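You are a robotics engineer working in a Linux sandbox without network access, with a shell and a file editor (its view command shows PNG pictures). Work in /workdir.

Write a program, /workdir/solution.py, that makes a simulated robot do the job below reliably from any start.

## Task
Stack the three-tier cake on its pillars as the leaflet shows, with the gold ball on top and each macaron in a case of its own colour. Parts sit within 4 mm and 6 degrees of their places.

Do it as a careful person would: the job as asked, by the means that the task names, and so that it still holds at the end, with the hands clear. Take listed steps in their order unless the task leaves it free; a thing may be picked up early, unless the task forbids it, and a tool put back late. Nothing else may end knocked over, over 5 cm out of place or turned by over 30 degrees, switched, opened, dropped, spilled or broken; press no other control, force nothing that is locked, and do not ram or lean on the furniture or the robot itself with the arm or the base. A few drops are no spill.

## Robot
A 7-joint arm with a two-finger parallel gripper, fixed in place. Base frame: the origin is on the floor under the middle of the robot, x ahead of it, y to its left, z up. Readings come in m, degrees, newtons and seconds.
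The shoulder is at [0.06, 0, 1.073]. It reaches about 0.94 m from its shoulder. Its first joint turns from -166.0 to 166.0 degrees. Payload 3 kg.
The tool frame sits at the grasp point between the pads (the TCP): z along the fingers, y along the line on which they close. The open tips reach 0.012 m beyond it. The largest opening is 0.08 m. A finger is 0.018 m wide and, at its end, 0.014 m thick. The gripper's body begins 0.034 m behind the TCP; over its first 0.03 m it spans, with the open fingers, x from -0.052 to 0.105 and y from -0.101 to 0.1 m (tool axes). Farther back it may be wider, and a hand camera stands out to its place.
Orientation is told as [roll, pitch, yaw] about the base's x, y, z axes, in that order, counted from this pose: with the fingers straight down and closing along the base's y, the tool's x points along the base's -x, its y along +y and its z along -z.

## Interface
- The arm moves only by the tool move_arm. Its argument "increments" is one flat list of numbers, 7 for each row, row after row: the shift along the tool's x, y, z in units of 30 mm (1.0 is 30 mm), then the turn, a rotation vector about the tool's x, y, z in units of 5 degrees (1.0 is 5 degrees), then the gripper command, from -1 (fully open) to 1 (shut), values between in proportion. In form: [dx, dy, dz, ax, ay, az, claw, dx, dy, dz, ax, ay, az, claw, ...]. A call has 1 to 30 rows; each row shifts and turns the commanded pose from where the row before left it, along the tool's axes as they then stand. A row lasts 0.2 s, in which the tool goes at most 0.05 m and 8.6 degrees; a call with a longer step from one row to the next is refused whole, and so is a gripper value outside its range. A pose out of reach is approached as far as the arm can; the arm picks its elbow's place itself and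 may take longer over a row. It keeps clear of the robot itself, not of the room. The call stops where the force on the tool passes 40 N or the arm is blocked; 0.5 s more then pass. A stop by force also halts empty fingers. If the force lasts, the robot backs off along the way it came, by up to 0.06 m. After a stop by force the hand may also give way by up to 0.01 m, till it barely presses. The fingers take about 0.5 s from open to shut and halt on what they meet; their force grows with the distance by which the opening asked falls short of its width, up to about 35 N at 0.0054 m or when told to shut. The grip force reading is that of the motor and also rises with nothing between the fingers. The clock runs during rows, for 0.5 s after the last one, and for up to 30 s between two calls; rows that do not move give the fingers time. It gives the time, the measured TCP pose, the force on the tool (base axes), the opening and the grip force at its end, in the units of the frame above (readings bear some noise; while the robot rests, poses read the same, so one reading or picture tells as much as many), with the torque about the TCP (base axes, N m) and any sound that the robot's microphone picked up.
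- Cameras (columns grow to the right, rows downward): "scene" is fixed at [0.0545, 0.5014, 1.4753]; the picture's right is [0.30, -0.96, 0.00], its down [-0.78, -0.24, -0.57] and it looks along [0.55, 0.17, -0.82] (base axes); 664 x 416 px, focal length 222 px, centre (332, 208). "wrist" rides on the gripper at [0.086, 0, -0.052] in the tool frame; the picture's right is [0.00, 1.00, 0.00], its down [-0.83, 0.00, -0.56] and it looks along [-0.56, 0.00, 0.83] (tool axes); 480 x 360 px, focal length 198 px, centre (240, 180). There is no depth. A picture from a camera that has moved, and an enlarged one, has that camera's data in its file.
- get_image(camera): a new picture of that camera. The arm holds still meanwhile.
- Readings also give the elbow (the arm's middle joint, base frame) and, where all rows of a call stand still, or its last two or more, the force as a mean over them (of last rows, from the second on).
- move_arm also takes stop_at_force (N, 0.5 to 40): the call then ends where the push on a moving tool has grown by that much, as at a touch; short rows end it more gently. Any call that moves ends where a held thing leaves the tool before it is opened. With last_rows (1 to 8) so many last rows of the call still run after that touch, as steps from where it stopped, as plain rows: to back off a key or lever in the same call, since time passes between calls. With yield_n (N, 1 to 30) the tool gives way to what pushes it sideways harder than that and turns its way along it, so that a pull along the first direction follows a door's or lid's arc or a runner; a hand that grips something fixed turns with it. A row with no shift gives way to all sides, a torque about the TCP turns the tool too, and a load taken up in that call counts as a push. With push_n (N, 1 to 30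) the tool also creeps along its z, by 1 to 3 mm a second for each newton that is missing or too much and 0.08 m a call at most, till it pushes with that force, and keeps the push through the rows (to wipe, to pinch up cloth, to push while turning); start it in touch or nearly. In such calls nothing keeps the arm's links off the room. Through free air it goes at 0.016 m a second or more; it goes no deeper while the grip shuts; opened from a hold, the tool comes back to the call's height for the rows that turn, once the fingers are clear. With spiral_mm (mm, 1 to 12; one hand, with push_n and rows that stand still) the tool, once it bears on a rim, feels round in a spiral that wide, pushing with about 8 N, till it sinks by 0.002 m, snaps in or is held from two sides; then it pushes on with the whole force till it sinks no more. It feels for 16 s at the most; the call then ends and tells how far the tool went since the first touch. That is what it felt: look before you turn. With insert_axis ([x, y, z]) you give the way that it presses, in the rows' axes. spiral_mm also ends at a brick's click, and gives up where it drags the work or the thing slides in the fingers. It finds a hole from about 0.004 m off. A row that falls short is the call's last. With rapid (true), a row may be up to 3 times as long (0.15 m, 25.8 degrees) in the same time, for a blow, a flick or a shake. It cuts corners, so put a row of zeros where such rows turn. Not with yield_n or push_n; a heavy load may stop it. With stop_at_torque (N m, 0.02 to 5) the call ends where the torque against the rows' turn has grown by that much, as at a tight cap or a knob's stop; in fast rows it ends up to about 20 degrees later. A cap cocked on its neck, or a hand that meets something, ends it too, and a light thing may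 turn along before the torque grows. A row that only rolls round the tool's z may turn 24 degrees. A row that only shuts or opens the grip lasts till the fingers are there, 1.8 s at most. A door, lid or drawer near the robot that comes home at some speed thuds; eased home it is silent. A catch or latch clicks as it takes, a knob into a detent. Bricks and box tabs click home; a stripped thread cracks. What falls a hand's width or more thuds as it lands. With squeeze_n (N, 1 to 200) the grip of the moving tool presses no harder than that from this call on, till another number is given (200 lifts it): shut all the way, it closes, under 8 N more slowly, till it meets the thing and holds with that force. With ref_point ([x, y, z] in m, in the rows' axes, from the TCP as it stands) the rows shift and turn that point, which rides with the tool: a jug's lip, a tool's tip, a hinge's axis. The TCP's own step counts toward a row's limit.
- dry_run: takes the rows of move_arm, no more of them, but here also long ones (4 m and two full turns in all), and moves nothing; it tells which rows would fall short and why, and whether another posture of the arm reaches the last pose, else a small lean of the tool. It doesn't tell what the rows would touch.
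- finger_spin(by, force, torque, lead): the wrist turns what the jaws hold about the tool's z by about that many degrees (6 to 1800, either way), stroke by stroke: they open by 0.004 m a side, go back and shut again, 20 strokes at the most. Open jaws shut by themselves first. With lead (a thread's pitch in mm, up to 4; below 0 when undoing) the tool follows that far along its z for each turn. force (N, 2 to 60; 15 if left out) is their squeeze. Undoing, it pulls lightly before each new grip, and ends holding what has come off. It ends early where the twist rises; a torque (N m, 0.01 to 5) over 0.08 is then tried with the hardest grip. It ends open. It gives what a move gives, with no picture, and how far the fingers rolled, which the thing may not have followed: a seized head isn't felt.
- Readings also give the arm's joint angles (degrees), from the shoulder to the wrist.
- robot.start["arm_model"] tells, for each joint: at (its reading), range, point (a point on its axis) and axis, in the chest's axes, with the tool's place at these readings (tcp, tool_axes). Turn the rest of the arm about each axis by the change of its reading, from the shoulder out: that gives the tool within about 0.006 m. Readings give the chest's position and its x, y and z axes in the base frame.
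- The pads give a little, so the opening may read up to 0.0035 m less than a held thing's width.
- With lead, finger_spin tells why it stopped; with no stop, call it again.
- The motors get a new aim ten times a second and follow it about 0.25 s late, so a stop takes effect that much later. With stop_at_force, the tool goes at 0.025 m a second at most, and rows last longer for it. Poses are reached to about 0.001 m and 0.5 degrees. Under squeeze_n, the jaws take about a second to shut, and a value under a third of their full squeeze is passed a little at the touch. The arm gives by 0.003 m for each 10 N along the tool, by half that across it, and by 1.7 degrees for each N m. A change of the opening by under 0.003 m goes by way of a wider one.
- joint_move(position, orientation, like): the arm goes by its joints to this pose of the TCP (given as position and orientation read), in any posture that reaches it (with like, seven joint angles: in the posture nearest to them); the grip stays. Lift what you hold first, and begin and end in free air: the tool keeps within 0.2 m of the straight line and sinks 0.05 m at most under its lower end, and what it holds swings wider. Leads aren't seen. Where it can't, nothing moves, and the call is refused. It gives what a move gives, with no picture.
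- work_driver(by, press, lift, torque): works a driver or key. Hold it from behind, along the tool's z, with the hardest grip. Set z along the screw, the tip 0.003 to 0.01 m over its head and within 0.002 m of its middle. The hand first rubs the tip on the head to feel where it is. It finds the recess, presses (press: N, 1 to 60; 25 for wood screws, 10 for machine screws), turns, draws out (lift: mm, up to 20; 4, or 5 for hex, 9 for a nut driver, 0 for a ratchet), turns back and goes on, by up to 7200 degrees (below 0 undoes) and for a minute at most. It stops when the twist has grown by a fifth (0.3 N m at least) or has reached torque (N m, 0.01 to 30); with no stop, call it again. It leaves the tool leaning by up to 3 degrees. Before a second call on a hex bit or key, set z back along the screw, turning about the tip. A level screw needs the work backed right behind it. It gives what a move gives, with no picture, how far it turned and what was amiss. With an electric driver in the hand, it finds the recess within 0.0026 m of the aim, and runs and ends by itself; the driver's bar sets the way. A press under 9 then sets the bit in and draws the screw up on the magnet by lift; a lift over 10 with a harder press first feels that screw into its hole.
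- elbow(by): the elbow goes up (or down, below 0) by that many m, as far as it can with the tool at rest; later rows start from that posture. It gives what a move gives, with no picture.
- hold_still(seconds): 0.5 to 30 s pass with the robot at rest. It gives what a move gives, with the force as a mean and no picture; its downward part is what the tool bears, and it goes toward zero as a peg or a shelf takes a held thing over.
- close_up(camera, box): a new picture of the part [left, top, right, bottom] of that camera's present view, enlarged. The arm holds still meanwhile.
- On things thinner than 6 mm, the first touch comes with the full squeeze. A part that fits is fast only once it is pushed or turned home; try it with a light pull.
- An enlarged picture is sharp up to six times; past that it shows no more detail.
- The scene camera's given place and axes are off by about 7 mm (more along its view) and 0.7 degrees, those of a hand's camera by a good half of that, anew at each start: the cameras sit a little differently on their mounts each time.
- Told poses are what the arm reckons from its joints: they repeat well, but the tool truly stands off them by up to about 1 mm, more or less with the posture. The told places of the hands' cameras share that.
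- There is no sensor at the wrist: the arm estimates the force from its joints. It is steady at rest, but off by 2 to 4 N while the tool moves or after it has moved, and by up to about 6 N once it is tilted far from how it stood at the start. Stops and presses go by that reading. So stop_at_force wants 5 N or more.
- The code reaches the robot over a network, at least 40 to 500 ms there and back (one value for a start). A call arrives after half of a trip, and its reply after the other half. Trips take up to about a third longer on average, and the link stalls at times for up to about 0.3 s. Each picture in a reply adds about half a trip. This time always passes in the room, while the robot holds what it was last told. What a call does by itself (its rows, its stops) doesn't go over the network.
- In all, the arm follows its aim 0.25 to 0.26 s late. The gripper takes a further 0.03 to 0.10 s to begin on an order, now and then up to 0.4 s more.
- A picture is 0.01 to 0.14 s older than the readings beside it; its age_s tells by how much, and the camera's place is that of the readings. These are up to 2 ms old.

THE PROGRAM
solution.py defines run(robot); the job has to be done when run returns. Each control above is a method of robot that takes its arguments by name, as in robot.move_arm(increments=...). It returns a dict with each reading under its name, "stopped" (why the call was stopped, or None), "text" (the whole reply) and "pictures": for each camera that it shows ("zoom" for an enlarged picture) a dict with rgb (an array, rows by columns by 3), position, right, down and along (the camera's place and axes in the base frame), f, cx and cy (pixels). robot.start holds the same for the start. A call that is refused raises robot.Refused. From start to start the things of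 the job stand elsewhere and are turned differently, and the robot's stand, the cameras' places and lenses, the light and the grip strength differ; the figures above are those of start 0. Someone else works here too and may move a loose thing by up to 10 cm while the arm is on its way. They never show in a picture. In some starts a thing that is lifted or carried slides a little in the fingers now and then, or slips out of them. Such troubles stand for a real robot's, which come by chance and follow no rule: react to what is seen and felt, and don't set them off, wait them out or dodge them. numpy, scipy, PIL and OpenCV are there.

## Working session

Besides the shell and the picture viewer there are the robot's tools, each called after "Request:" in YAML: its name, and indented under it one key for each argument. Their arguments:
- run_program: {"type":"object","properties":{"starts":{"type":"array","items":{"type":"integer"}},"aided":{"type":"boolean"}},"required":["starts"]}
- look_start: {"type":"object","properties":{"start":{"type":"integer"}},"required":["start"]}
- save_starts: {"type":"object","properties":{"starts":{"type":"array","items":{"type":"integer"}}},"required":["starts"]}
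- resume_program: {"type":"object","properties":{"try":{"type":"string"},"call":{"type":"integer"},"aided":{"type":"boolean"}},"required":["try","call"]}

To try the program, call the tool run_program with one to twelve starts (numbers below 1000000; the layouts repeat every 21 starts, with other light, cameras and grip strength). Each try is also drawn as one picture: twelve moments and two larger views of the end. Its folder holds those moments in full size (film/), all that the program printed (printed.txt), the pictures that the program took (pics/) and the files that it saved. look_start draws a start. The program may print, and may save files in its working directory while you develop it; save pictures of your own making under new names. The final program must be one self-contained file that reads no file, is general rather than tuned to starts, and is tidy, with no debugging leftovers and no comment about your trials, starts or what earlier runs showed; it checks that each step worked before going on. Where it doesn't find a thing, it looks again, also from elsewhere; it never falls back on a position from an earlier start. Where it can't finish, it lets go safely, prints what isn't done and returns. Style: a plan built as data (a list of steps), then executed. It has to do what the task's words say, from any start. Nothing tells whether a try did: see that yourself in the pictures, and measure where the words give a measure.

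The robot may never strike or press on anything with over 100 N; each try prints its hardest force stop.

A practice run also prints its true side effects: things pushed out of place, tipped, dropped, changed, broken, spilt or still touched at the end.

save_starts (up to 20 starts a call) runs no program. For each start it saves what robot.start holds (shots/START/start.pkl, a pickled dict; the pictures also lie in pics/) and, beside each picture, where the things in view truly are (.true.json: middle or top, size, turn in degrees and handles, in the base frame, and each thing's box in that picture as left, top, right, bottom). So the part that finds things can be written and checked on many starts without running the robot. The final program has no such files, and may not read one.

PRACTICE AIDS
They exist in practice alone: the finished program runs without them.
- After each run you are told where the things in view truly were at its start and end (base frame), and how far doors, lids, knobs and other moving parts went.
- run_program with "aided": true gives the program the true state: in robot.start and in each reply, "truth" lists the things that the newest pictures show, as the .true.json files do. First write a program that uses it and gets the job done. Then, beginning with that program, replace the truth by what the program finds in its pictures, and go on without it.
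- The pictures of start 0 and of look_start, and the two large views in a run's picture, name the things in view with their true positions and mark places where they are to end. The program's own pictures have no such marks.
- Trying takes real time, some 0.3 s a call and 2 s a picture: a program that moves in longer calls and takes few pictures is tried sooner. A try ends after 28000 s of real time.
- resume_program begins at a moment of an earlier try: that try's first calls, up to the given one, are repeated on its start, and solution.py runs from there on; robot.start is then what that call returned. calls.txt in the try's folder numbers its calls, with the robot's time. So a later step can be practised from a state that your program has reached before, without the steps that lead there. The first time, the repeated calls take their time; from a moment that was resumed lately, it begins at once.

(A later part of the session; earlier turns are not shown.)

Request:
run_program:
  starts: [105,106,107,108,109,110,111,112,113,114,116,119]
  aided: false

```text
start 105: the program ran to its end; ended at 1242 s after 756 calls; force stops 0; side effects: none; picture: runs/035_start105/film.png
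truly, at the start (base frame, m): middle tier middle [0.128, 0.736, 0.774], turned -84.0 degrees; top tier middle [0.028, 0.561, 0.77], turned -46.0 degrees; long pillar middle [0.562, 0.398, 0.801], turned 130.0 degrees; long pillar middle [0.592, 0.363, 0.801], turned 130.0 degrees; long pillar middle [0.621, 0.327, 0.801], turned 130.0 degrees; long pillar middle [0.65, 0.292, 0.801], turned 130.0 degrees; short pillar middle [0.521, 0.363, 0.792], turned 130.0 degrees; short pillar middle [0.55, 0.328, 0.792], turned 130.0 degrees; short pillar middle [0.58, 0.293, 0.792], turned 130.0 degrees; short pillar middle [0.609, 0.257, 0.792], turned 130.0 degrees; chocolate ball middle [0.614, 0.144, 0.754], turned -108.0 degrees; teal macaron middle [0.689, 0.448, 0.752], turned 0.0 degrees; yellow macaron middle [0.441, 0.227, 0.757], turned -146.0 degrees; pink macaron middle [0.554, -0.008, 0.752], turned -42.0 degrees; teal macaron middle [0.458, 0.058, 0.752], turned -159.0 degrees; yellow macaron middle [0.77, 0.293, 0.752], turned -140.0 degrees
truly, at the end (base frame, m): middle tier middle [0.326, 0.439, 0.88], turned -45.0 degrees; top tier middle [0.326, 0.439, 0.972], turned -135.0 degrees; short pillar middle [0.326, 0.474, 0.912], turned 149.0 degrees; short pillar middle [0.293, 0.439, 0.912], turned -149.0 degrees; chocolate ball middle [0.325, 0.439, 0.998], turned -50.0 degrees; teal macaron middle [0.408, 0.357, 0.764], turned 53.0 degrees; yellow macaron middle [0.212, 0.409, 0.764], turned -26.0 degrees; pink macaron middle [0.294, 0.326, 0.764], turned 154.0 degrees; teal macaron middle [0.243, 0.521, 0.764], turned -38.0 degrees; yellow macaron middle [0.439, 0.469, 0.764], turned 42.0 degrees; pink macaron middle [0.356, 0.552, 0.764], turned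 143.0 degrees; macaron slate middle [0.484, 0.173, 0.742], turned -45.0 degrees
The cake is stacked.

start 106: the program ran to its end; ended at 1052 s after 752 calls; force stops 0; side effects: none; picture: runs/035_start106/film.png
truly, at the start (base frame, m): middle tier middle [0.231, 0.713, 0.774], turned -134.0 degrees; top tier middle [0.031, 0.678, 0.77], turned 35.0 degrees; long pillar middle [0.689, 0.469, 0.801], turned 125.0 degrees; long pillar middle [0.716, 0.432, 0.801], turned 125.0 degrees; long pillar middle [0.743, 0.394, 0.801], turned 125.0 degrees; long pillar middle [0.769, 0.356, 0.801], turned 125.0 degrees; short pillar middle [0.645, 0.438, 0.792], turned 125.0 degrees; short pillar middle [0.672, 0.4, 0.792], turned 125.0 degrees; short pillar middle [0.698, 0.363, 0.792], turned 125.0 degrees; short pillar middle [0.725, 0.325, 0.792], turned 125.0 degrees; chocolate ball middle [0.632, 0.083, 0.751], turned -80.0 degrees; teal macaron middle [0.503, 0.309, 0.757], turned 110.0 degrees; yellow macaron middle [0.75, 0.177, 0.752], turned -171.0 degrees; pink macaron middle [0.477, 0.244, 0.757], turned -133.0 degrees; teal macaron middle [0.39, 0.222, 0.755], turned 160.0 degrees; yellow macaron middle [0.537, 0.057, 0.752], turned 105.0 degrees
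truly, at the end (base frame, m): middle tier middle [0.36, 0.474, 0.88], turned -46.0 degrees; top tier middle [0.361, 0.474, 0.972], turned -46.0 degrees; chocolate ball middle [0.361, 0.473, 0.998], turned -68.0 degrees; teal macaron middle [0.443, 0.392, 0.764], turned -25.0 degrees; yellow macaron middle [0.474, 0.504, 0.764], turned 69.0 degrees; pink macaron middle [0.391, 0.587, 0.764], turned -133.0 degrees; yellow macaron middle [0.247, 0.444, 0.764], turned -136.0 degrees; pink macaron middle [0.331, 0.36, 0.764], turned 51.0 degrees; macaron slate middle [0.52, 0.209, 0.742], turned -45.0 degrees
The cake is stacked.

start 107: the program ran to its end; ended at 1200 s after 739 calls; force stops 0; side effects: none; picture: runs/035_start107/film.png
truly, at the start (base frame, m): middle tier middle [0.093, 0.749, 0.774], turned -140.0 degrees; top tier middle [-0.018, 0.598, 0.77], turned -64.0 degrees; long pillar middle [0.499, 0.445, 0.801], turned 135.0 degrees; long pillar middle [0.531, 0.412, 0.801], turned 135.0 degrees; long pillar middle [0.564, 0.38, 0.801], turned 135.0 degrees; long pillar middle [0.596, 0.347, 0.801], turned 135.0 degrees; short pillar middle [0.46, 0.407, 0.792], turned 135.0 degrees; short pillar middle [0.493, 0.374, 0.792], turned 135.0 degrees; short pillar middle [0.525, 0.342, 0.792], turned 135.0 degrees; short pillar middle [0.558, 0.309, 0.792], turned 135.0 degrees; chocolate ball middle [0.414, 0.384, 0.751], turned -91.0 degrees; teal macaron middle [0.335, 0.21, 0.755], turned -54.0 degrees; yellow macaron middle [0.419, 0.165, 0.757], turned 92.0 degrees; pink macaron middle [0.55, 0.152, 0.752], turned -131.0 degrees; teal macaron middle [0.515, 0.267, 0.753], turned 34.0 degrees; yellow macaron middle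 [0.694, 0.437, 0.752], turned 78.0 degrees
truly, at the end (base frame, m): middle tier middle [0.255, 0.51, 0.88], turned -45.0 degrees; top tier middle [0.255, 0.51, 0.972], turned -135.0 degrees; chocolate ball middle [0.255, 0.51, 0.998], turned 144.0 degrees; yellow macaron middle [0.141, 0.479, 0.764], turned -133.0 degrees; pink macaron middle [0.224, 0.397, 0.764], turned 154.0 degrees; teal macaron middle [0.337, 0.428, 0.764], turned 138.0 degrees; pink macaron middle [0.284, 0.622, 0.764], turned -152.0 degrees; macaron slate middle [0.414, 0.244, 0.742], turned -45.0 degrees
The cake is stacked.

start 108: the program ran to its end; ended at 1084 s after 766 calls; force stops 0; side effects: none; picture: runs/035_start108/film.png
truly, at the start (base frame, m): middle tier middle [0.351, 0.565, 0.774], turned -59.0 degrees; top tier middle [0.202, 0.453, 0.77], turned -130.0 degrees; long pillar middle [0.755, 0.245, 0.801], turned 137.0 degrees; long pillar middle [0.789, 0.214, 0.801], turned 137.0 degrees; long pillar middle [0.822, 0.183, 0.801], turned 137.0 degrees; long pillar middle [0.856, 0.152, 0.801], turned 137.0 degrees; short pillar middle [0.718, 0.206, 0.792], turned 137.0 degrees; short pillar middle [0.752, 0.175, 0.792], turned 137.0 degrees; short pillar middle [0.786, 0.143, 0.792], turned 137.0 degrees; short pillar middle [0.819, 0.112, 0.792], turned 137.0 degrees; chocolate ball middle [0.776, 0.393, 0.751], turned 27.0 degrees; teal macaron middle [0.595, 0.13, 0.757], turned -176.0 degrees; yellow macaron middle [0.782, 0.056, 0.756], turned 50.0 degrees; pink macaron middle [0.734, -0.074, 0.752], turned 120.0 degrees; teal macaron middle [0.659, -0.002, 0.757], turned -162.0 degrees; yellow macaron middle [0.713, 0.038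, 0.757], turned 127.0 degrees
truly, at the end (base frame, m): middle tier middle [0.502, 0.332, 0.88], turned -135.0 degrees; top tier middle [0.502, 0.333, 0.972], turned 136.0 degrees; long pillar middle [0.502, 0.286, 0.807], turned 103.0 degrees; long pillar middle [0.455, 0.333, 0.807], turned 120.0 degrees; short pillar middle [0.502, 0.366, 0.912], turned 139.0 degrees; short pillar middle [0.503, 0.298, 0.912], turned 87.0 degrees; short pillar middle [0.468, 0.332, 0.912], turned -130.0 degrees; chocolate ball middle [0.502, 0.333, 0.998], turned -63.0 degrees; teal macaron middle [0.419, 0.415, 0.764], turned -116.0 degrees; yellow macaron middle [0.39, 0.301, 0.764], turned 3.0 degrees; pink macaron middle [0.532, 0.446, 0.764], turned 119.0 degrees; teal macaron middle [0.585, 0.25, 0.764], turned 34.0 degrees; pink macaron middle [0.472, 0.219, 0.764], turned -44.0 degrees
The cake is stacked.

start 109: the program ran to its end; ended at 1205 s after 761 calls; force stops 0; side effects: none; picture: runs/035_start109/film.png
truly, at the start (base frame, m): middle tier middle [0.25, 0.693, 0.774], turned -46.0 degrees; top tier middle [0.101, 0.586, 0.77], turned 83.0 degrees; long pillar middle [0.706, 0.395, 0.801], turned 160.0 degrees; long pillar middle [0.749, 0.38, 0.801], turned 160.0 degrees; long pillar middle [0.792, 0.364, 0.801], turned 160.0 degrees; long pillar middle [0.835, 0.348, 0.801], turned 160.0 degrees; short pillar middle [0.687, 0.345, 0.792], turned 160.0 degrees; short pillar middle [0.73, 0.329, 0.792], turned 160.0 degrees; short pillar middle [0.773, 0.313, 0.792], turned 160.0 degrees; short pillar middle [0.816, 0.297, 0.792], turned 160.0 degrees; chocolate ball middle [0.601, 0.148, 0.756], turned 93.0 degrees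; teal macaron middle [0.707, 0.008, 0.752], turned 79.0 degrees; yellow macaron middle [0.464, 0.172, 0.756], turned 55.0 degrees; pink macaron middle [0.662, 0.188, 0.754], turned 63.0 degrees; teal macaron middle [0.58, 0.206, 0.757], turned -34.0 degrees; yellow macaron middle [0.597, 0.017, 0.755], turned -140.0 degrees
truly, at the end (base frame, m): middle tier middle [0.432, 0.404, 0.88], turned 45.0 degrees; top tier middle [0.433, 0.404, 0.972], turned -135.0 degrees; long pillar middle [0.431, 0.356, 0.807], turned -92.0 degrees; chocolate ball middle [0.432, 0.404, 0.998], turned -70.0 degrees; teal macaron middle [0.514, 0.32, 0.764], turned 75.0 degrees; yellow macaron middle [0.318, 0.373, 0.764], turned -96.0 degrees; pink macaron middle [0.402, 0.291, 0.764], turned 78.0 degrees; teal macaron middle [0.349, 0.486, 0.764], turned 72.0 degrees; yellow macaron middle [0.543, 0.433, 0.764], turned -174.0 degrees; pink macaron middle [0.462, 0.517, 0.764], turned -146.0 degrees; macaron slate middle [0.59, 0.138, 0.742], turned -45.0 degrees
teal macaron into case 4: it slipped from the fingers
The cake is stacked.

start 110: the program ran to its end; ended at 1040 s after 747 calls; force stops 0; side effects: none; picture: runs/035_start110/film.png
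truly, at the start (base frame, m): middle tier middle [0.139, 0.72, 0.774], turned -39.0 degrees; top tier middle [0.006, 0.588, 0.77], turned 12.0 degrees; long pillar middle [0.569, 0.374, 0.801], turned 135.0 degrees; long pillar middle [0.602, 0.342, 0.801], turned 135.0 degrees; long pillar middle [0.634, 0.309, 0.801], turned 135.0 degrees; long pillar middle [0.667, 0.276, 0.801], turned 135.0 degrees; short pillar middle [0.531, 0.336, 0.792], turned 135.0 degrees; short pillar middle [0.564, 0.303, 0.792], turned 135.0 degrees; short pillar middle [0.596, 0.271, 0.792], turned 135.0 degrees; short pillar middle [0.629, 0.238, 0.792], turned 135.0 degrees; chocolate ball middle [0.582, 0.224, 0.751], turned 10.0 degrees; teal macaron middle [0.75, 0.399, 0.752], turned 50.0 degrees; yellow macaron middle [0.36, 0.214, 0.755], turned 143.0 degrees; pink macaron middle [0.741, 0.165, 0.752], turned 39.0 degrees; teal macaron middle [0.437, 0.272, 0.757], turned 97.0 degrees; yellow macaron middle [0.803, 0.346, 0.752], turned -111.0 degrees
truly, at the end (base frame, m): middle tier middle [0.324, 0.439, 0.88], turned 45.0 degrees; top tier middle [0.325, 0.439, 0.972], turned -45.0 degrees; chocolate ball middle [0.325, 0.439, 0.998], turned -53.0 degrees; teal macaron middle [0.408, 0.356, 0.764], turned 177.0 degrees; yellow macaron middle [0.213, 0.408, 0.764], turned -36.0 degrees; pink macaron middle [0.355, 0.552, 0.764], turned -49.0 degrees; yellow macaron middle [0.437, 0.469, 0.764], turned 13.0 degrees; pink macaron middle [0.295, 0.326, 0.764], turned 65.0 degrees; macaron slate middle [0.481, 0.171, 0.742], turned -42.0 degrees
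The cake is stacked.

start 111: the program ran to its end; ended at 1122 s after 757 calls; force stops 0; side effects: none; picture: runs/035_start111/film.png
truly, at the start (base frame, m): middle tier middle [0.296, 0.633, 0.774], turned -43.0 degrees; top tier middle [0.106, 0.578, 0.77], turned 151.0 degrees; long pillar middle [0.683, 0.308, 0.801], turned 136.0 degrees; long pillar middle [0.716, 0.276, 0.801], turned 136.0 degrees; long pillar middle [0.75, 0.245, 0.801], turned 136.0 degrees; long pillar middle [0.783, 0.213, 0.801], turned 136.0 degrees; short pillar middle [0.646, 0.269, 0.792], turned 136.0 degrees; short pillar middle [0.679, 0.237, 0.792], turned 136.0 degrees; short pillar middle [0.712, 0.206, 0.792], turned 136.0 degrees; short pillar middle [0.745, 0.174, 0.792], turned 136.0 degrees; chocolate ball middle [0.825, 0.319, 0.751], turned -180.0 degrees; teal macaron middle [0.631, 0.075, 0.757], turned -139.0 degrees; yellow macaron middle [0.556, 0.267, 0.755], turned -131.0 degrees; pink macaron middle [0.726, 0.054, 0.752], turned -135.0 degrees; teal macaron middle [0.614, 0.001, 0.755], turned -175.0 degrees; yellow macaron middle [0.771, 0.399, 0.752], turned -65.0 degrees
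truly, at the end (base frame, m): middle tier middle [0.432, 0.404, 0.88], turned 45.0 degrees; top tier middle [0.432, 0.404, 0.972], turned 44.0 degrees; long pillar middle [0.431, 0.356, 0.807], turned 59.0 degrees; short pillar middle [0.398, 0.404, 0.912], turned -160.0 degrees; short pillar middle [0.466, 0.403, 0.912], turned 138.0 degrees; short pillar middle [0.432, 0.369, 0.912], turned 77.0 degrees; chocolate ball middle [0.432, 0.404, 0.998], turned -65.0 degrees; teal macaron middle [0.513, 0.321, 0.764], turned -140.0 degrees; yellow macaron middle [0.318, 0.373, 0.764], turned 79.0 degrees; pink macaron middle [0.462, 0.517, 0.764], turned -150.0 degrees; yellow macaron middle [0.544, 0.434, 0.764], turned 99.0 degrees; pink macaron middle [0.402, 0.29, 0.764], turned -5.0 degrees; macaron slate middle [0.59, 0.138, 0.742], turned -45.0 degrees
The cake is stacked.

start 112: the program ran to its end; ended at 1264 s after 870 calls; force stops 0; side effects: none; picture: runs/035_start112/film.png
truly, at the start (base frame, m): middle tier middle [0.273, 0.677, 0.774], turned 49.0 degrees; top tier middle [0.159, 0.53, 0.77], turned -18.0 degrees; long pillar middle [0.661, 0.36, 0.801], turned 138.0 degrees; long pillar middle [0.695, 0.329, 0.801], turned 138.0 degrees; long pillar middle [0.729, 0.298, 0.801], turned 138.0 degrees; long pillar middle [0.763, 0.268, 0.801], turned 138.0 degrees; short pillar middle [0.625, 0.321, 0.792], turned 138.0 degrees; short pillar middle [0.659, 0.29, 0.792], turned 138.0 degrees; short pillar middle [0.693, 0.259, 0.792], turned 138.0 degrees; short pillar middle [0.727, 0.228, 0.792], turned 138.0 degrees; chocolate ball middle [0.807, 0.439, 0.751], turned 26.0 degrees; teal macaron middle [0.549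, 0.107, 0.757], turned 160.0 degrees; yellow macaron middle [0.562, 0.231, 0.757], turned 63.0 degrees; pink macaron middle [0.891, 0.217, 0.752], turned -168.0 degrees; teal macaron middle [0.622, 0.158, 0.757], turned -32.0 degrees; yellow macaron middle [0.76, 0.058, 0.752], turned -143.0 degrees
truly, at the end (base frame, m): middle tier middle [0.43, 0.399, 0.88], turned 135.0 degrees; top tier middle [0.431, 0.398, 0.972], turned -135.0 degrees; long pillar middle [0.384, 0.399, 0.807], turned 168.0 degrees; long pillar middle [0.43, 0.352, 0.807], turned -77.0 degrees; chocolate ball middle [0.43, 0.398, 0.998], turned -86.0 degrees; teal macaron middle [0.348, 0.481, 0.764], turned -79.0 degrees; yellow macaron middle [0.317, 0.369, 0.764], turned -147.0 degrees; pink macaron middle [0.461, 0.512, 0.764], turned 104.0 degrees; teal macaron middle [0.513, 0.316, 0.764], turned -137.0 degrees; yellow macaron middle [0.545, 0.428, 0.764], turned 115.0 degrees; pink macaron middle [0.399, 0.285, 0.764], turned 75.0 degrees; macaron slate middle [0.593, 0.146, 0.742], turned -34.0 degrees
pink macaron into case 6: it doesn't go into its seat
pink macaron into case 6: there is no clear way to the next pose
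long pillar 1 into the bottom tier: the bottom tier isn't clear where it was
gold ball into the top tier: it doesn't go into its seat
The cake is stacked.

start 113: the program ran to its end; ended at 1337 s after 842 calls; force stops 0; side effects: none; picture: runs/035_start113/film.png
truly, at the start (base frame, m): middle tier middle [0.142, 0.74, 0.774], turned 133.0 degrees; top tier middle [0.051, 0.585, 0.77], turned -58.0 degrees; long pillar middle [0.553, 0.392, 0.801], turned 140.0 degrees; long pillar middle [0.588, 0.362, 0.801], turned 140.0 degrees; long pillar middle [0.623, 0.332, 0.801], turned 140.0 degrees; long pillar middle [0.658, 0.303, 0.801], turned 140.0 degrees; short pillar middle [0.518, 0.351, 0.792], turned 140.0 degrees; short pillar middle [0.553, 0.321, 0.792], turned 140.0 degrees; short pillar middle [0.588, 0.291, 0.792], turned 140.0 degrees; short pillar middle [0.623, 0.262, 0.792], turned 140.0 degrees; chocolate ball middle [0.741, 0.369, 0.751], turned -149.0 degrees; teal macaron middle [0.657, 0.048, 0.752], turned 32.0 degrees; yellow macaron middle [0.48, 0.198, 0.757], turned -97.0 degrees; pink macaron middle [0.405, 0.119, 0.752], turned 136.0 degrees; teal macaron middle [0.543, 0.074, 0.756], turned 38.0 degrees; yellow macaron middle [0.743, 0.187, 0.752], turned -139.0 degrees
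truly, at the end (base frame, m): middle tier middle [0.325, 0.439, 0.88], turned -135.0 degrees; top tier middle [0.325, 0.439, 0.972], turned -135.0 degrees; chocolate ball middle [0.325, 0.439, 0.998], turned -72.0 degrees; teal macaron middle [0.408, 0.357, 0.764], turned -133.0 degrees; yellow macaron middle [0.212, 0.409, 0.764], turned 56.0 degrees; pink macaron middle [0.295, 0.325, 0.764], turned 11.0 degrees; teal macaron middle [0.243, 0.522, 0.764], turned 51.0 degrees; yellow macaron middle [0.439, 0.469, 0.764], turned 102.0 degrees; pink macaron middle [0.355, 0.551, 0.764], turned -91.0 degrees; macaron slate middle [0.49, 0.186, 0.742], turned -40.0 degrees
yellow macaron into case 2: it slipped from the fingers
pink macaron into case 3: it slipped from the fingers
pink macaron into case 6: it slipped from the fingers
The cake is stacked.

start 114: the program ran to its end; ended at 1033 s after 752 calls; force stops 0; side effects: none; picture: runs/035_start114/film.png
truly, at the start (base frame, m): middle tier middle [0.173, 0.776, 0.774], turned -176.0 degrees; top tier middle [0.055, 0.591, 0.77], turned 45.0 degrees; long pillar middle [0.569, 0.445, 0.801], turned 135.0 degrees; long pillar middle [0.602, 0.412, 0.801], turned 135.0 degrees; long pillar middle [0.634, 0.38, 0.801], turned 135.0 degrees; long pillar middle [0.667, 0.347, 0.801], turned 135.0 degrees; short pillar middle [0.531, 0.407, 0.792], turned 135.0 degrees; short pillar middle [0.564, 0.374, 0.792], turned 135.0 degrees; short pillar middle [0.596, 0.342, 0.792], turned 135.0 degrees; short pillar middle [0.629, 0.309, 0.792], turned 135.0 degrees; chocolate ball middle [0.61, 0.239, 0.751], turned -168.0 degrees; teal macaron middle [0.462, 0.114, 0.752], turned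 -37.0 degrees; yellow macaron middle [0.396, 0.267, 0.757], turned 166.0 degrees; pink macaron middle [0.573, 0.136, 0.752], turned 96.0 degrees; teal macaron middle [0.429, 0.203, 0.754], turned -128.0 degrees; yellow macaron middle [0.652, 0.544, 0.752], turned -54.0 degrees
truly, at the end (base frame, m): middle tier middle [0.325, 0.51, 0.88], turned -135.0 degrees; top tier middle [0.325, 0.51, 0.972], turned -45.0 degrees; chocolate ball middle [0.325, 0.51, 0.998], turned -33.0 degrees; teal macaron middle [0.242, 0.592, 0.764], turned 83.0 degrees; yellow macaron middle [0.212, 0.479, 0.764], turned -88.0 degrees; pink macaron middle [0.355, 0.622, 0.764], turned 96.0 degrees; teal macaron middle [0.408, 0.426, 0.764], turned 143.0 degrees; yellow macaron middle [0.437, 0.54, 0.764], turned 51.0 degrees; pink macaron middle [0.294, 0.396, 0.764], turned 44.0 degrees; macaron slate middle [0.485, 0.266, 0.742], turned -47.0 degrees
The cake is stacked.

start 116: the program ran to its end; ended at 1136 s after 720 calls; force stops 0; side effects: none; picture: runs/035_start116/film.png
truly, at the start (base frame, m): middle tier middle [0.28, 0.61, 0.774], turned -49.0 degrees; top tier middle [0.1, 0.541, 0.77], turned 143.0 degrees; long pillar middle [0.729, 0.354, 0.801], turned 117.0 degrees; long pillar middle [0.75, 0.313, 0.801], turned 117.0 degrees; long pillar middle [0.771, 0.272, 0.801], turned 117.0 degrees; long pillar middle [0.792, 0.231, 0.801], turned 117.0 degrees; short pillar middle [0.681, 0.329, 0.792], turned 117.0 degrees; short pillar middle [0.702, 0.288, 0.792], turned 117.0 degrees; short pillar middle [0.723, 0.248, 0.792], turned 117.0 degrees; short pillar middle [0.744, 0.207, 0.792], turned 117.0 degrees; chocolate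 ball middle [0.611, 0.07, 0.756], turned 86.0 degrees; teal macaron middle [0.585, 0.15, 0.757], turned -8.0 degrees; yellow macaron middle [0.434, 0.121, 0.755], turned -31.0 degrees; pink macaron middle [0.73, 0.007, 0.752], turned -61.0 degrees; teal macaron middle [0.503, 0.009, 0.752], turned 144.0 degrees; yellow macaron middle [0.693, 0.133, 0.752], turned 96.0 degrees
truly, at the end (base frame, m): middle tier middle [0.396, 0.367, 0.88], turned -135.0 degrees; top tier middle [0.397, 0.367, 0.972], turned 45.0 degrees; long pillar middle [0.395, 0.321, 0.807], turned 77.0 degrees; chocolate ball middle [0.397, 0.367, 0.998], turned -98.0 degrees; teal macaron middle [0.479, 0.286, 0.764], turned -114.0 degrees; yellow macaron middle [0.283, 0.338, 0.764], turned 90.0 degrees; pink macaron middle [0.426, 0.481, 0.764], turned -77.0 degrees; yellow macaron middle [0.509, 0.399, 0.764], turned 21.0 degrees; pink macaron middle [0.365, 0.256, 0.764], turned 44.0 degrees; macaron slate middle [0.559, 0.112, 0.742], turned -43.0 degrees
The cake is stacked.

start 119: the program ran to its end; ended at 1183 s after 780 calls; force stops 0; side effects: none; picture: runs/035_start119/film.png
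truly, at the start (base frame, m): middle tier middle [0.233, 0.664, 0.774], turned 120.0 degrees; top tier middle [0.144, 0.479, 0.77], turned 67.0 degrees; long pillar middle [0.681, 0.236, 0.801], turned 137.0 degrees; long pillar middle [0.715, 0.205, 0.801], turned 137.0 degrees; long pillar middle [0.748, 0.173, 0.801], turned 137.0 degrees; long pillar middle [0.782, 0.142, 0.801], turned 137.0 degrees; short pillar middle [0.644, 0.197, 0.792], turned 137.0 degrees; short pillar middle [0.678, 0.165, 0.792], turned 137.0 degrees; short pillar middle [0.711, 0.134, 0.792], turned 137.0 degrees; short pillar middle [0.745, 0.103, 0.792], turned 137.0 degrees; chocolate ball middle [0.812, 0.253, 0.751], turned -37.0 degrees; teal macaron middle [0.86, 0.305, 0.752], turned -153.0 degrees; yellow macaron middle [0.504, 0.015, 0.752], turned 53.0 degrees; pink macaron middle [0.488, 0.121, 0.756], turned 169.0 degrees; teal macaron middle [0.715, -0.078, 0.752], turned 0.0 degrees; yellow macaron middle [0.75, 0.285, 0.752], turned -40.0 degrees
truly, at the end (base frame, m): middle tier middle [0.432, 0.333, 0.88], turned 45.0 degrees; top tier middle [0.432, 0.333, 0.972], turned -44.0 degrees; long pillar middle [0.431, 0.286, 0.807], turned 103.0 degrees; long pillar middle [0.385, 0.333, 0.807], turned -168.0 degrees; short pillar middle [0.466, 0.333, 0.912], turned 162.0 degrees; short pillar middle [0.432, 0.367, 0.912], turned 148.0 degrees; short pillar middle [0.432, 0.299, 0.912], turned 96.0 degrees; short pillar middle [0.398, 0.333, 0.912], turned 51.0 degrees; chocolate ball middle [0.432, 0.333, 0.998], turned -51.0 degrees; teal macaron middle [0.514, 0.249, 0.764], turned 11.0 degrees; yellow macaron middle [0.544, 0.363, 0.764], turned 71.0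 degrees; pink macaron middle [0.461, 0.446, 0.764], turned -101.0 degrees; teal macaron middle [0.349, 0.415, 0.764], turned 17.0 degrees; yellow macaron middle [0.318, 0.302, 0.764], turned 34.0 degrees; pink macaron middle [0.401, 0.219, 0.764], turned -1.0 degrees; macaron slate middle [0.6, 0.074, 0.742], turned -45.0 degrees
The cake is stacked.
```

View /workdir/runs/035_start112/film.png

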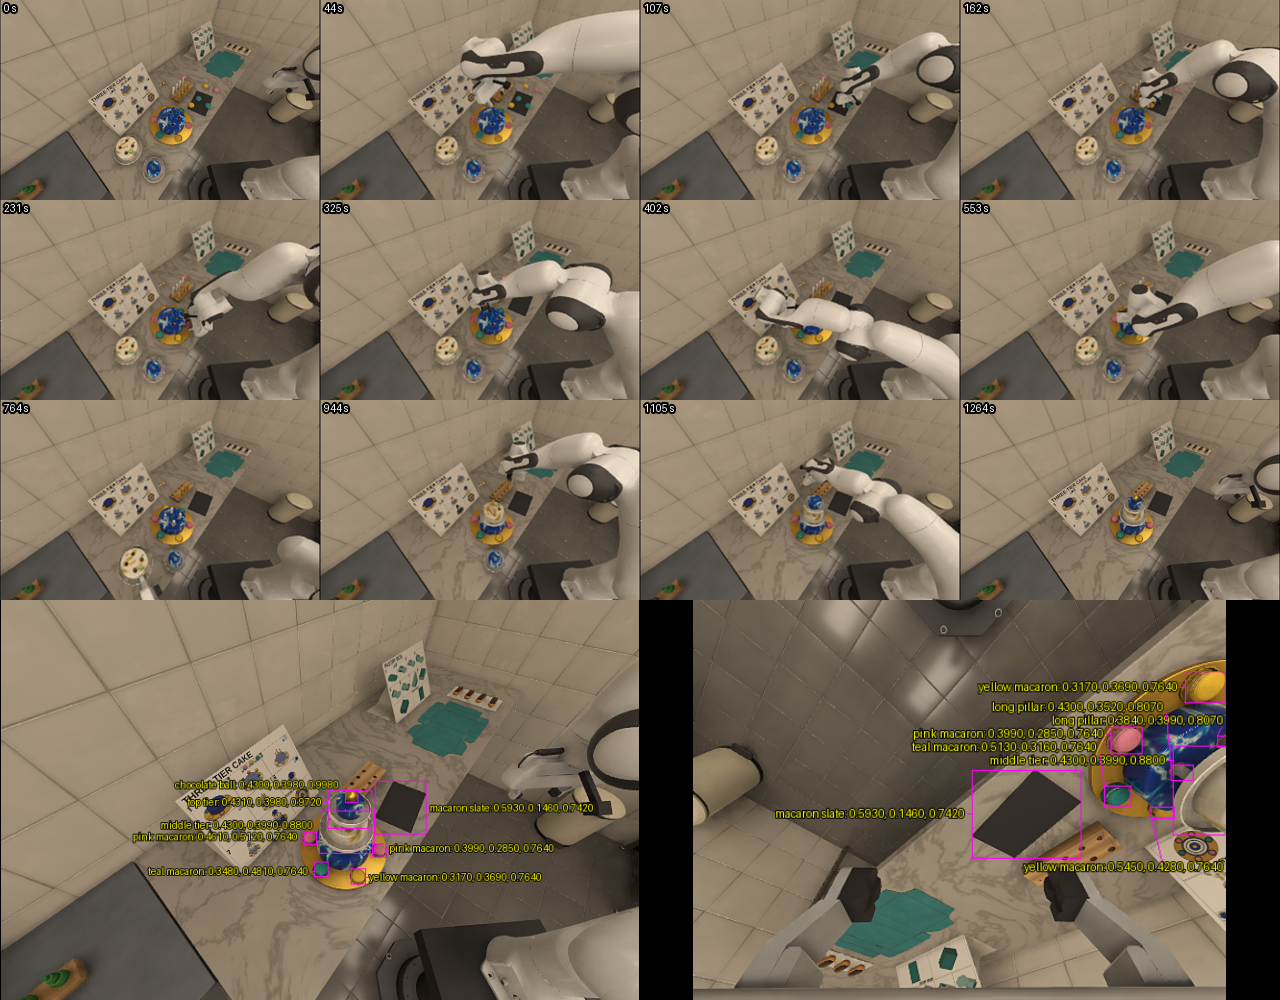

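View /workdir/runs/035_start113/film.png

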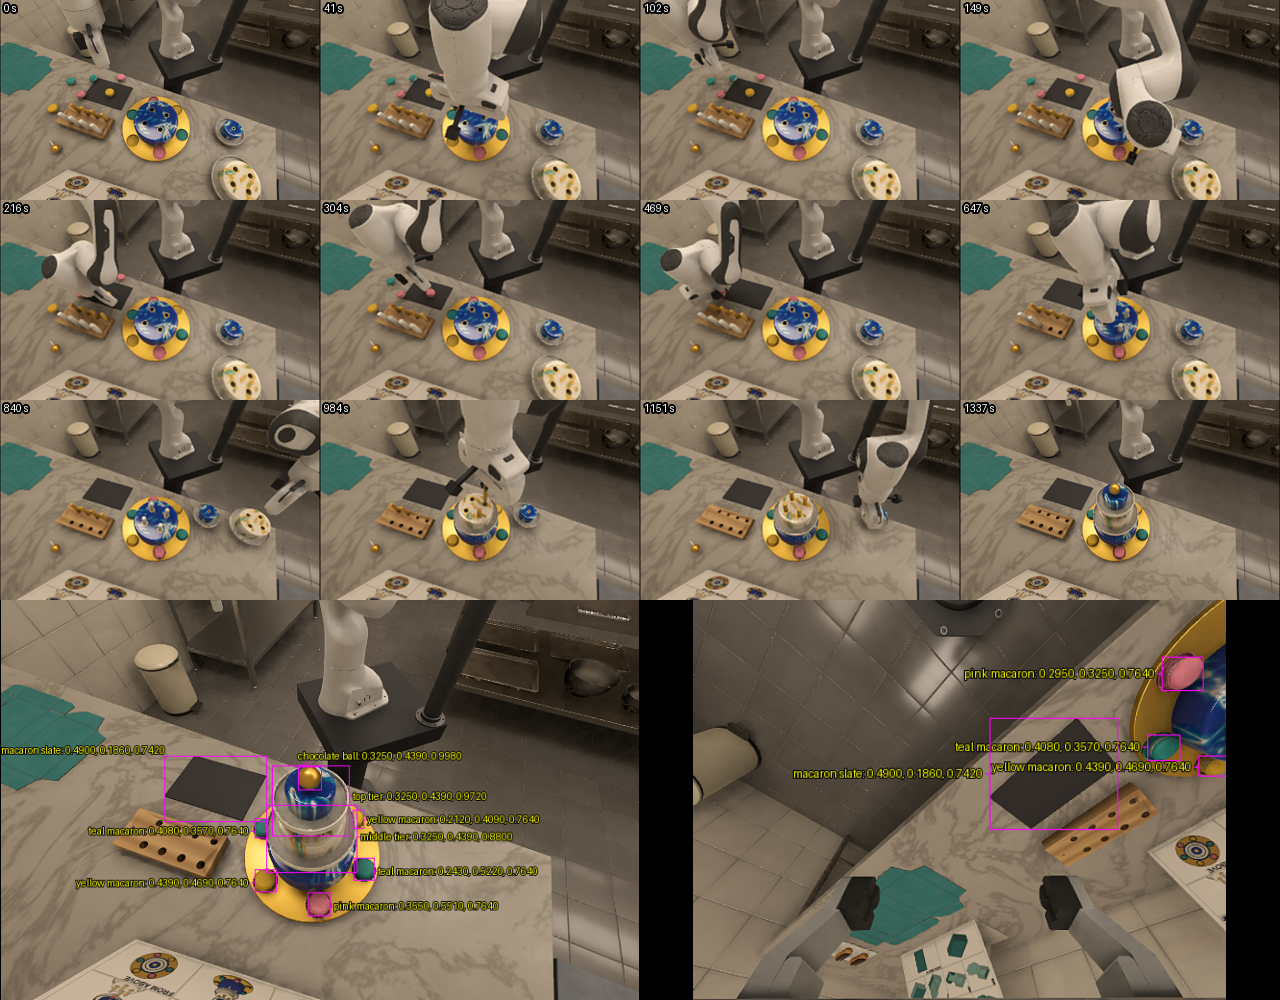

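```bash
cd /workdir; cp solution.py /tmp/solution_035.py; ls runs/035_start112 runs/035_start112/film; ls runs/035_start112/pics | wc -l; grep -n -i 'stop\|thud' runs/035_start112/calls.txt | head -40
```

```text
runs/035_start112:
calls.txt
film
film.png
pics
printed.txt
solution.py

runs/035_start112/film:
00_0s.png
01_44s.png
02_107s.png
03_162s.png
04_231s.png
05_325s.png
06_402s.png
07_553s.png
08_764s.png
09_944s.png
10_1105s.png
11_1264s.png
440
```

```bash
cd /workdir; cat runs/035_start112/printed.txt; sed -n 1,6p runs/035_start112/calls.txt | cut -c1-250; awk 'NR>=215 && NR<=345' runs/035_start112/calls.txt | cut -c1-110; ls runs/035_start112/pics | grep png | sed -n 60,110p | tr '\n' ' '
```

```text
pink macaron into case 6: it doesn't go into its seat
pink macaron into case 6: there is no clear way to the next pose
long pillar 1 into the bottom tier: the bottom tier isn't clear where it was
gold ball into the top tier: it doesn't go into its seat
The cake is stacked.
1 0.3 s dry_run
2 4.7 s move_arm
3 6.1 s joint_move
4 6.2 s get_image
5 6.6 s close_up
6 6.9 s dry_run
215 334.7 s move_arm
216 334.8 s close_up
217 335.4 s dry_run
218 339.4 s move_arm
219 339.6 s get_image
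220 340.7 s close_up
221 341.1 s dry_run
222 343.3 s move_arm
223 344.4 s move_arm
224 344.5 s close_up
225 345.6 s move_arm
226 348.6 s move_arm
227 350.8 s move_arm
228 352.3 s move_arm
229 353.9 s move_arm
230 356.0 s move_arm
231 356.1 s close_up
232 356.7 s dry_run
233 362.3 s move_arm
234 362.5 s close_up
235 362.8 s close_up
236 365.1 s move_arm
237 366.6 s move_arm
238 368.2 s move_arm
239 369.4 s move_arm
240 369.5 s close_up
241 369.9 s close_up
242 371.0 s move_arm
243 372.7 s move_arm
244 374.6 s move_arm
245 375.8 s move_arm
246 375.9 s close_up
247 376.3 s close_up
248 377.6 s move_arm
249 378.7 s move_arm
250 380.6 s move_arm
251 381.7 s move_arm
252 381.8 s close_up
253 382.2 s close_up
254 383.2 s move_arm
255 384.3 s move_arm
256 385.9 s move_arm
257 387.0 s move_arm
258 387.1 s close_up
259 387.5 s close_up
260 389.1 s move_arm
261 390.4 s move_arm
262 392.1 s move_arm
263 393.3 s move_arm
264 393.4 s close_up
265 393.8 s close_up
266 394.9 s move_arm
267 396.2 s move_arm
268 397.5 s move_arm
269 397.6 s close_up
270 398.0 s close_up
271 399.4 s move_arm
272 400.6 s move_arm
273 402.0 s move_arm
274 403.1 s move_arm
275 405.1 s move_arm
276 406.6 s move_arm
277 407.4 s dry_run
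278 412.2 s move_arm
279 412.4 s close_up
280 413.4 s move_arm
281 415.4 s move_arm
282 418.1 s move_arm
283 419.2 s move_arm
284 420.0 s move_arm
285 421.4 s move_arm
286 423.1 s move_arm
287 424.1 s move_arm
288 424.4 s dry_run
289 427.0 s move_arm
290 427.2 s get_image
291 427.9 s close_up
292 428.3 s dry_run
293 430.4 s move_arm
294 431.4 s move_arm
295 431.5 s close_up
296 432.6 s move_arm
297 435.6 s move_arm
298 437.6 s move_arm
299 439.1 s move_arm
300 440.7 s move_arm
301 442.8 s move_arm
302 443.6 s dry_run
303 447.6 s move_arm
304 447.8 s close_up
305 448.2 s dry_run
306 451.9 s move_arm
307 452.0 s close_up
308 452.4 s close_up
309 453.5 s move_arm
310 456.1 s move_arm
311 458.5 s move_arm
312 459.3 s move_arm
313 460.1 s move_arm
314 461.6 s move_arm
315 463.2 s move_arm
316 464.3 s move_arm
317 464.4 s close_up
318 464.8 s dry_run
319 468.2 s move_arm
320 468.4 s close_up
321 468.8 s dry_run
322 471.6 s move_arm
323 471.8 s get_image
324 472.9 s close_up
325 473.4 s dry_run
326 475.2 s move_arm
327 476.5 s move_arm
328 476.6 s close_up
329 477.7 s move_arm
330 480.7 s move_arm
331 482.0 s move_arm
332 483.4 s move_arm
333 484.9 s move_arm
334 486.9 s move_arm
335 487.0 s close_up
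336 487.5 s dry_run
337 490.6 s move_arm
338 490.7 s close_up
339 491.1 s close_up
340 491.6 s dry_run
341 495.6 s move_arm
342 495.8 s get_image
343 497.6 s move_arm
344 497.7 s dry_run
345 500.4 s move_arm
249_wrist.png 250_zoom.png 255_zoom.png 262_zoom.png 266_zoom.png 267_zoom.png 272_zoom.png 273_zoom.png 278_zoom.png 279_zoom.png 285_zoom.png 286_zoom.png 291_zoom.png 292_zoom.png 297_zoom.png 298_zoom.png 302_zoom.png 303_zoom.png 313_zoom.png 325_wrist.png 326_zoom.png 330_zoom.png 340_zoom.png 343_zoom.png 344_zoom.png 353_zoom.png 356_zoom.png 360_wrist.png 361_zoom.png 365_zoom.png 372_zoom.png 375_zoom.png 376_zoom.png 379_wrist.png 384_zoom.png 385_zoom.png 396_zoom.png 399_zoom.png 402_wrist.png 403_zoom.png 408_zoom.png 415_zoom.png 418_zoom.png 419_zoom.png 431_zoom.png 434_zoom.png 437_wrist.png 438_zoom.png 442_zoom.png 449_zoom.png 453_zoom.png 
```

```bash
cd /workdir; cat dev/v.py; cat runs/035_start112/pics/070_*.json | head -c 900
```

```text
exec(open('/workdir/dev/off.py').read())
def pics(d,ns,cols=4,scale=.8):
    R=Rec(d); ims=[]
    for n in ns:
        im=cv2.imread(R.files[n]); im=cv2.resize(im,(480,360)); cv2.putText(im,str(n),(5,20),0,.7,(0,0,255),2); ims.append(im)
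    sheet(ims,cols,scale=scale)
if __name__=='__main__': pics(sys.argv[1],[int(a) for a in sys.argv[2:]])cat: 'runs/035_start112/pics/070_*.json': No such file or directory
```

```bash
cd /workdir; cat > dev/w.py <<'EOF'
import sys,glob,cv2,numpy as np,os
d=sys.argv[1]; lo,hi=int(sys.argv[2]),int(sys.argv[3]); cols=int(sys.argv[4]) if len(sys.argv)>4 else 4
fs=[f for f in sorted(glob.glob(d+'/pics/*.png'),key=lambda f:int(os.path.basename(f).split('_')[0])) if lo<=int(os.path.basename(f).split('_')[0])<=hi]
ims=[]
for f in fs:
    im=cv2.resize(cv2.imread(f),(400,300)); cv2.putText(im,os.path.basename(f)[:-4],(5,20),0,.6,(0,0,255),2); ims.append(im)
while len(ims)%cols: ims.append(np.zeros_like(ims[0]))
cv2.imwrite('/tmp/m.png',np.vstack([np.hstack(ims[i:i+cols]) for i in range(0,len(ims),cols)]))
EOF
python3 dev/w.py runs/035_start112 255 326
```

```text
(no output)
```

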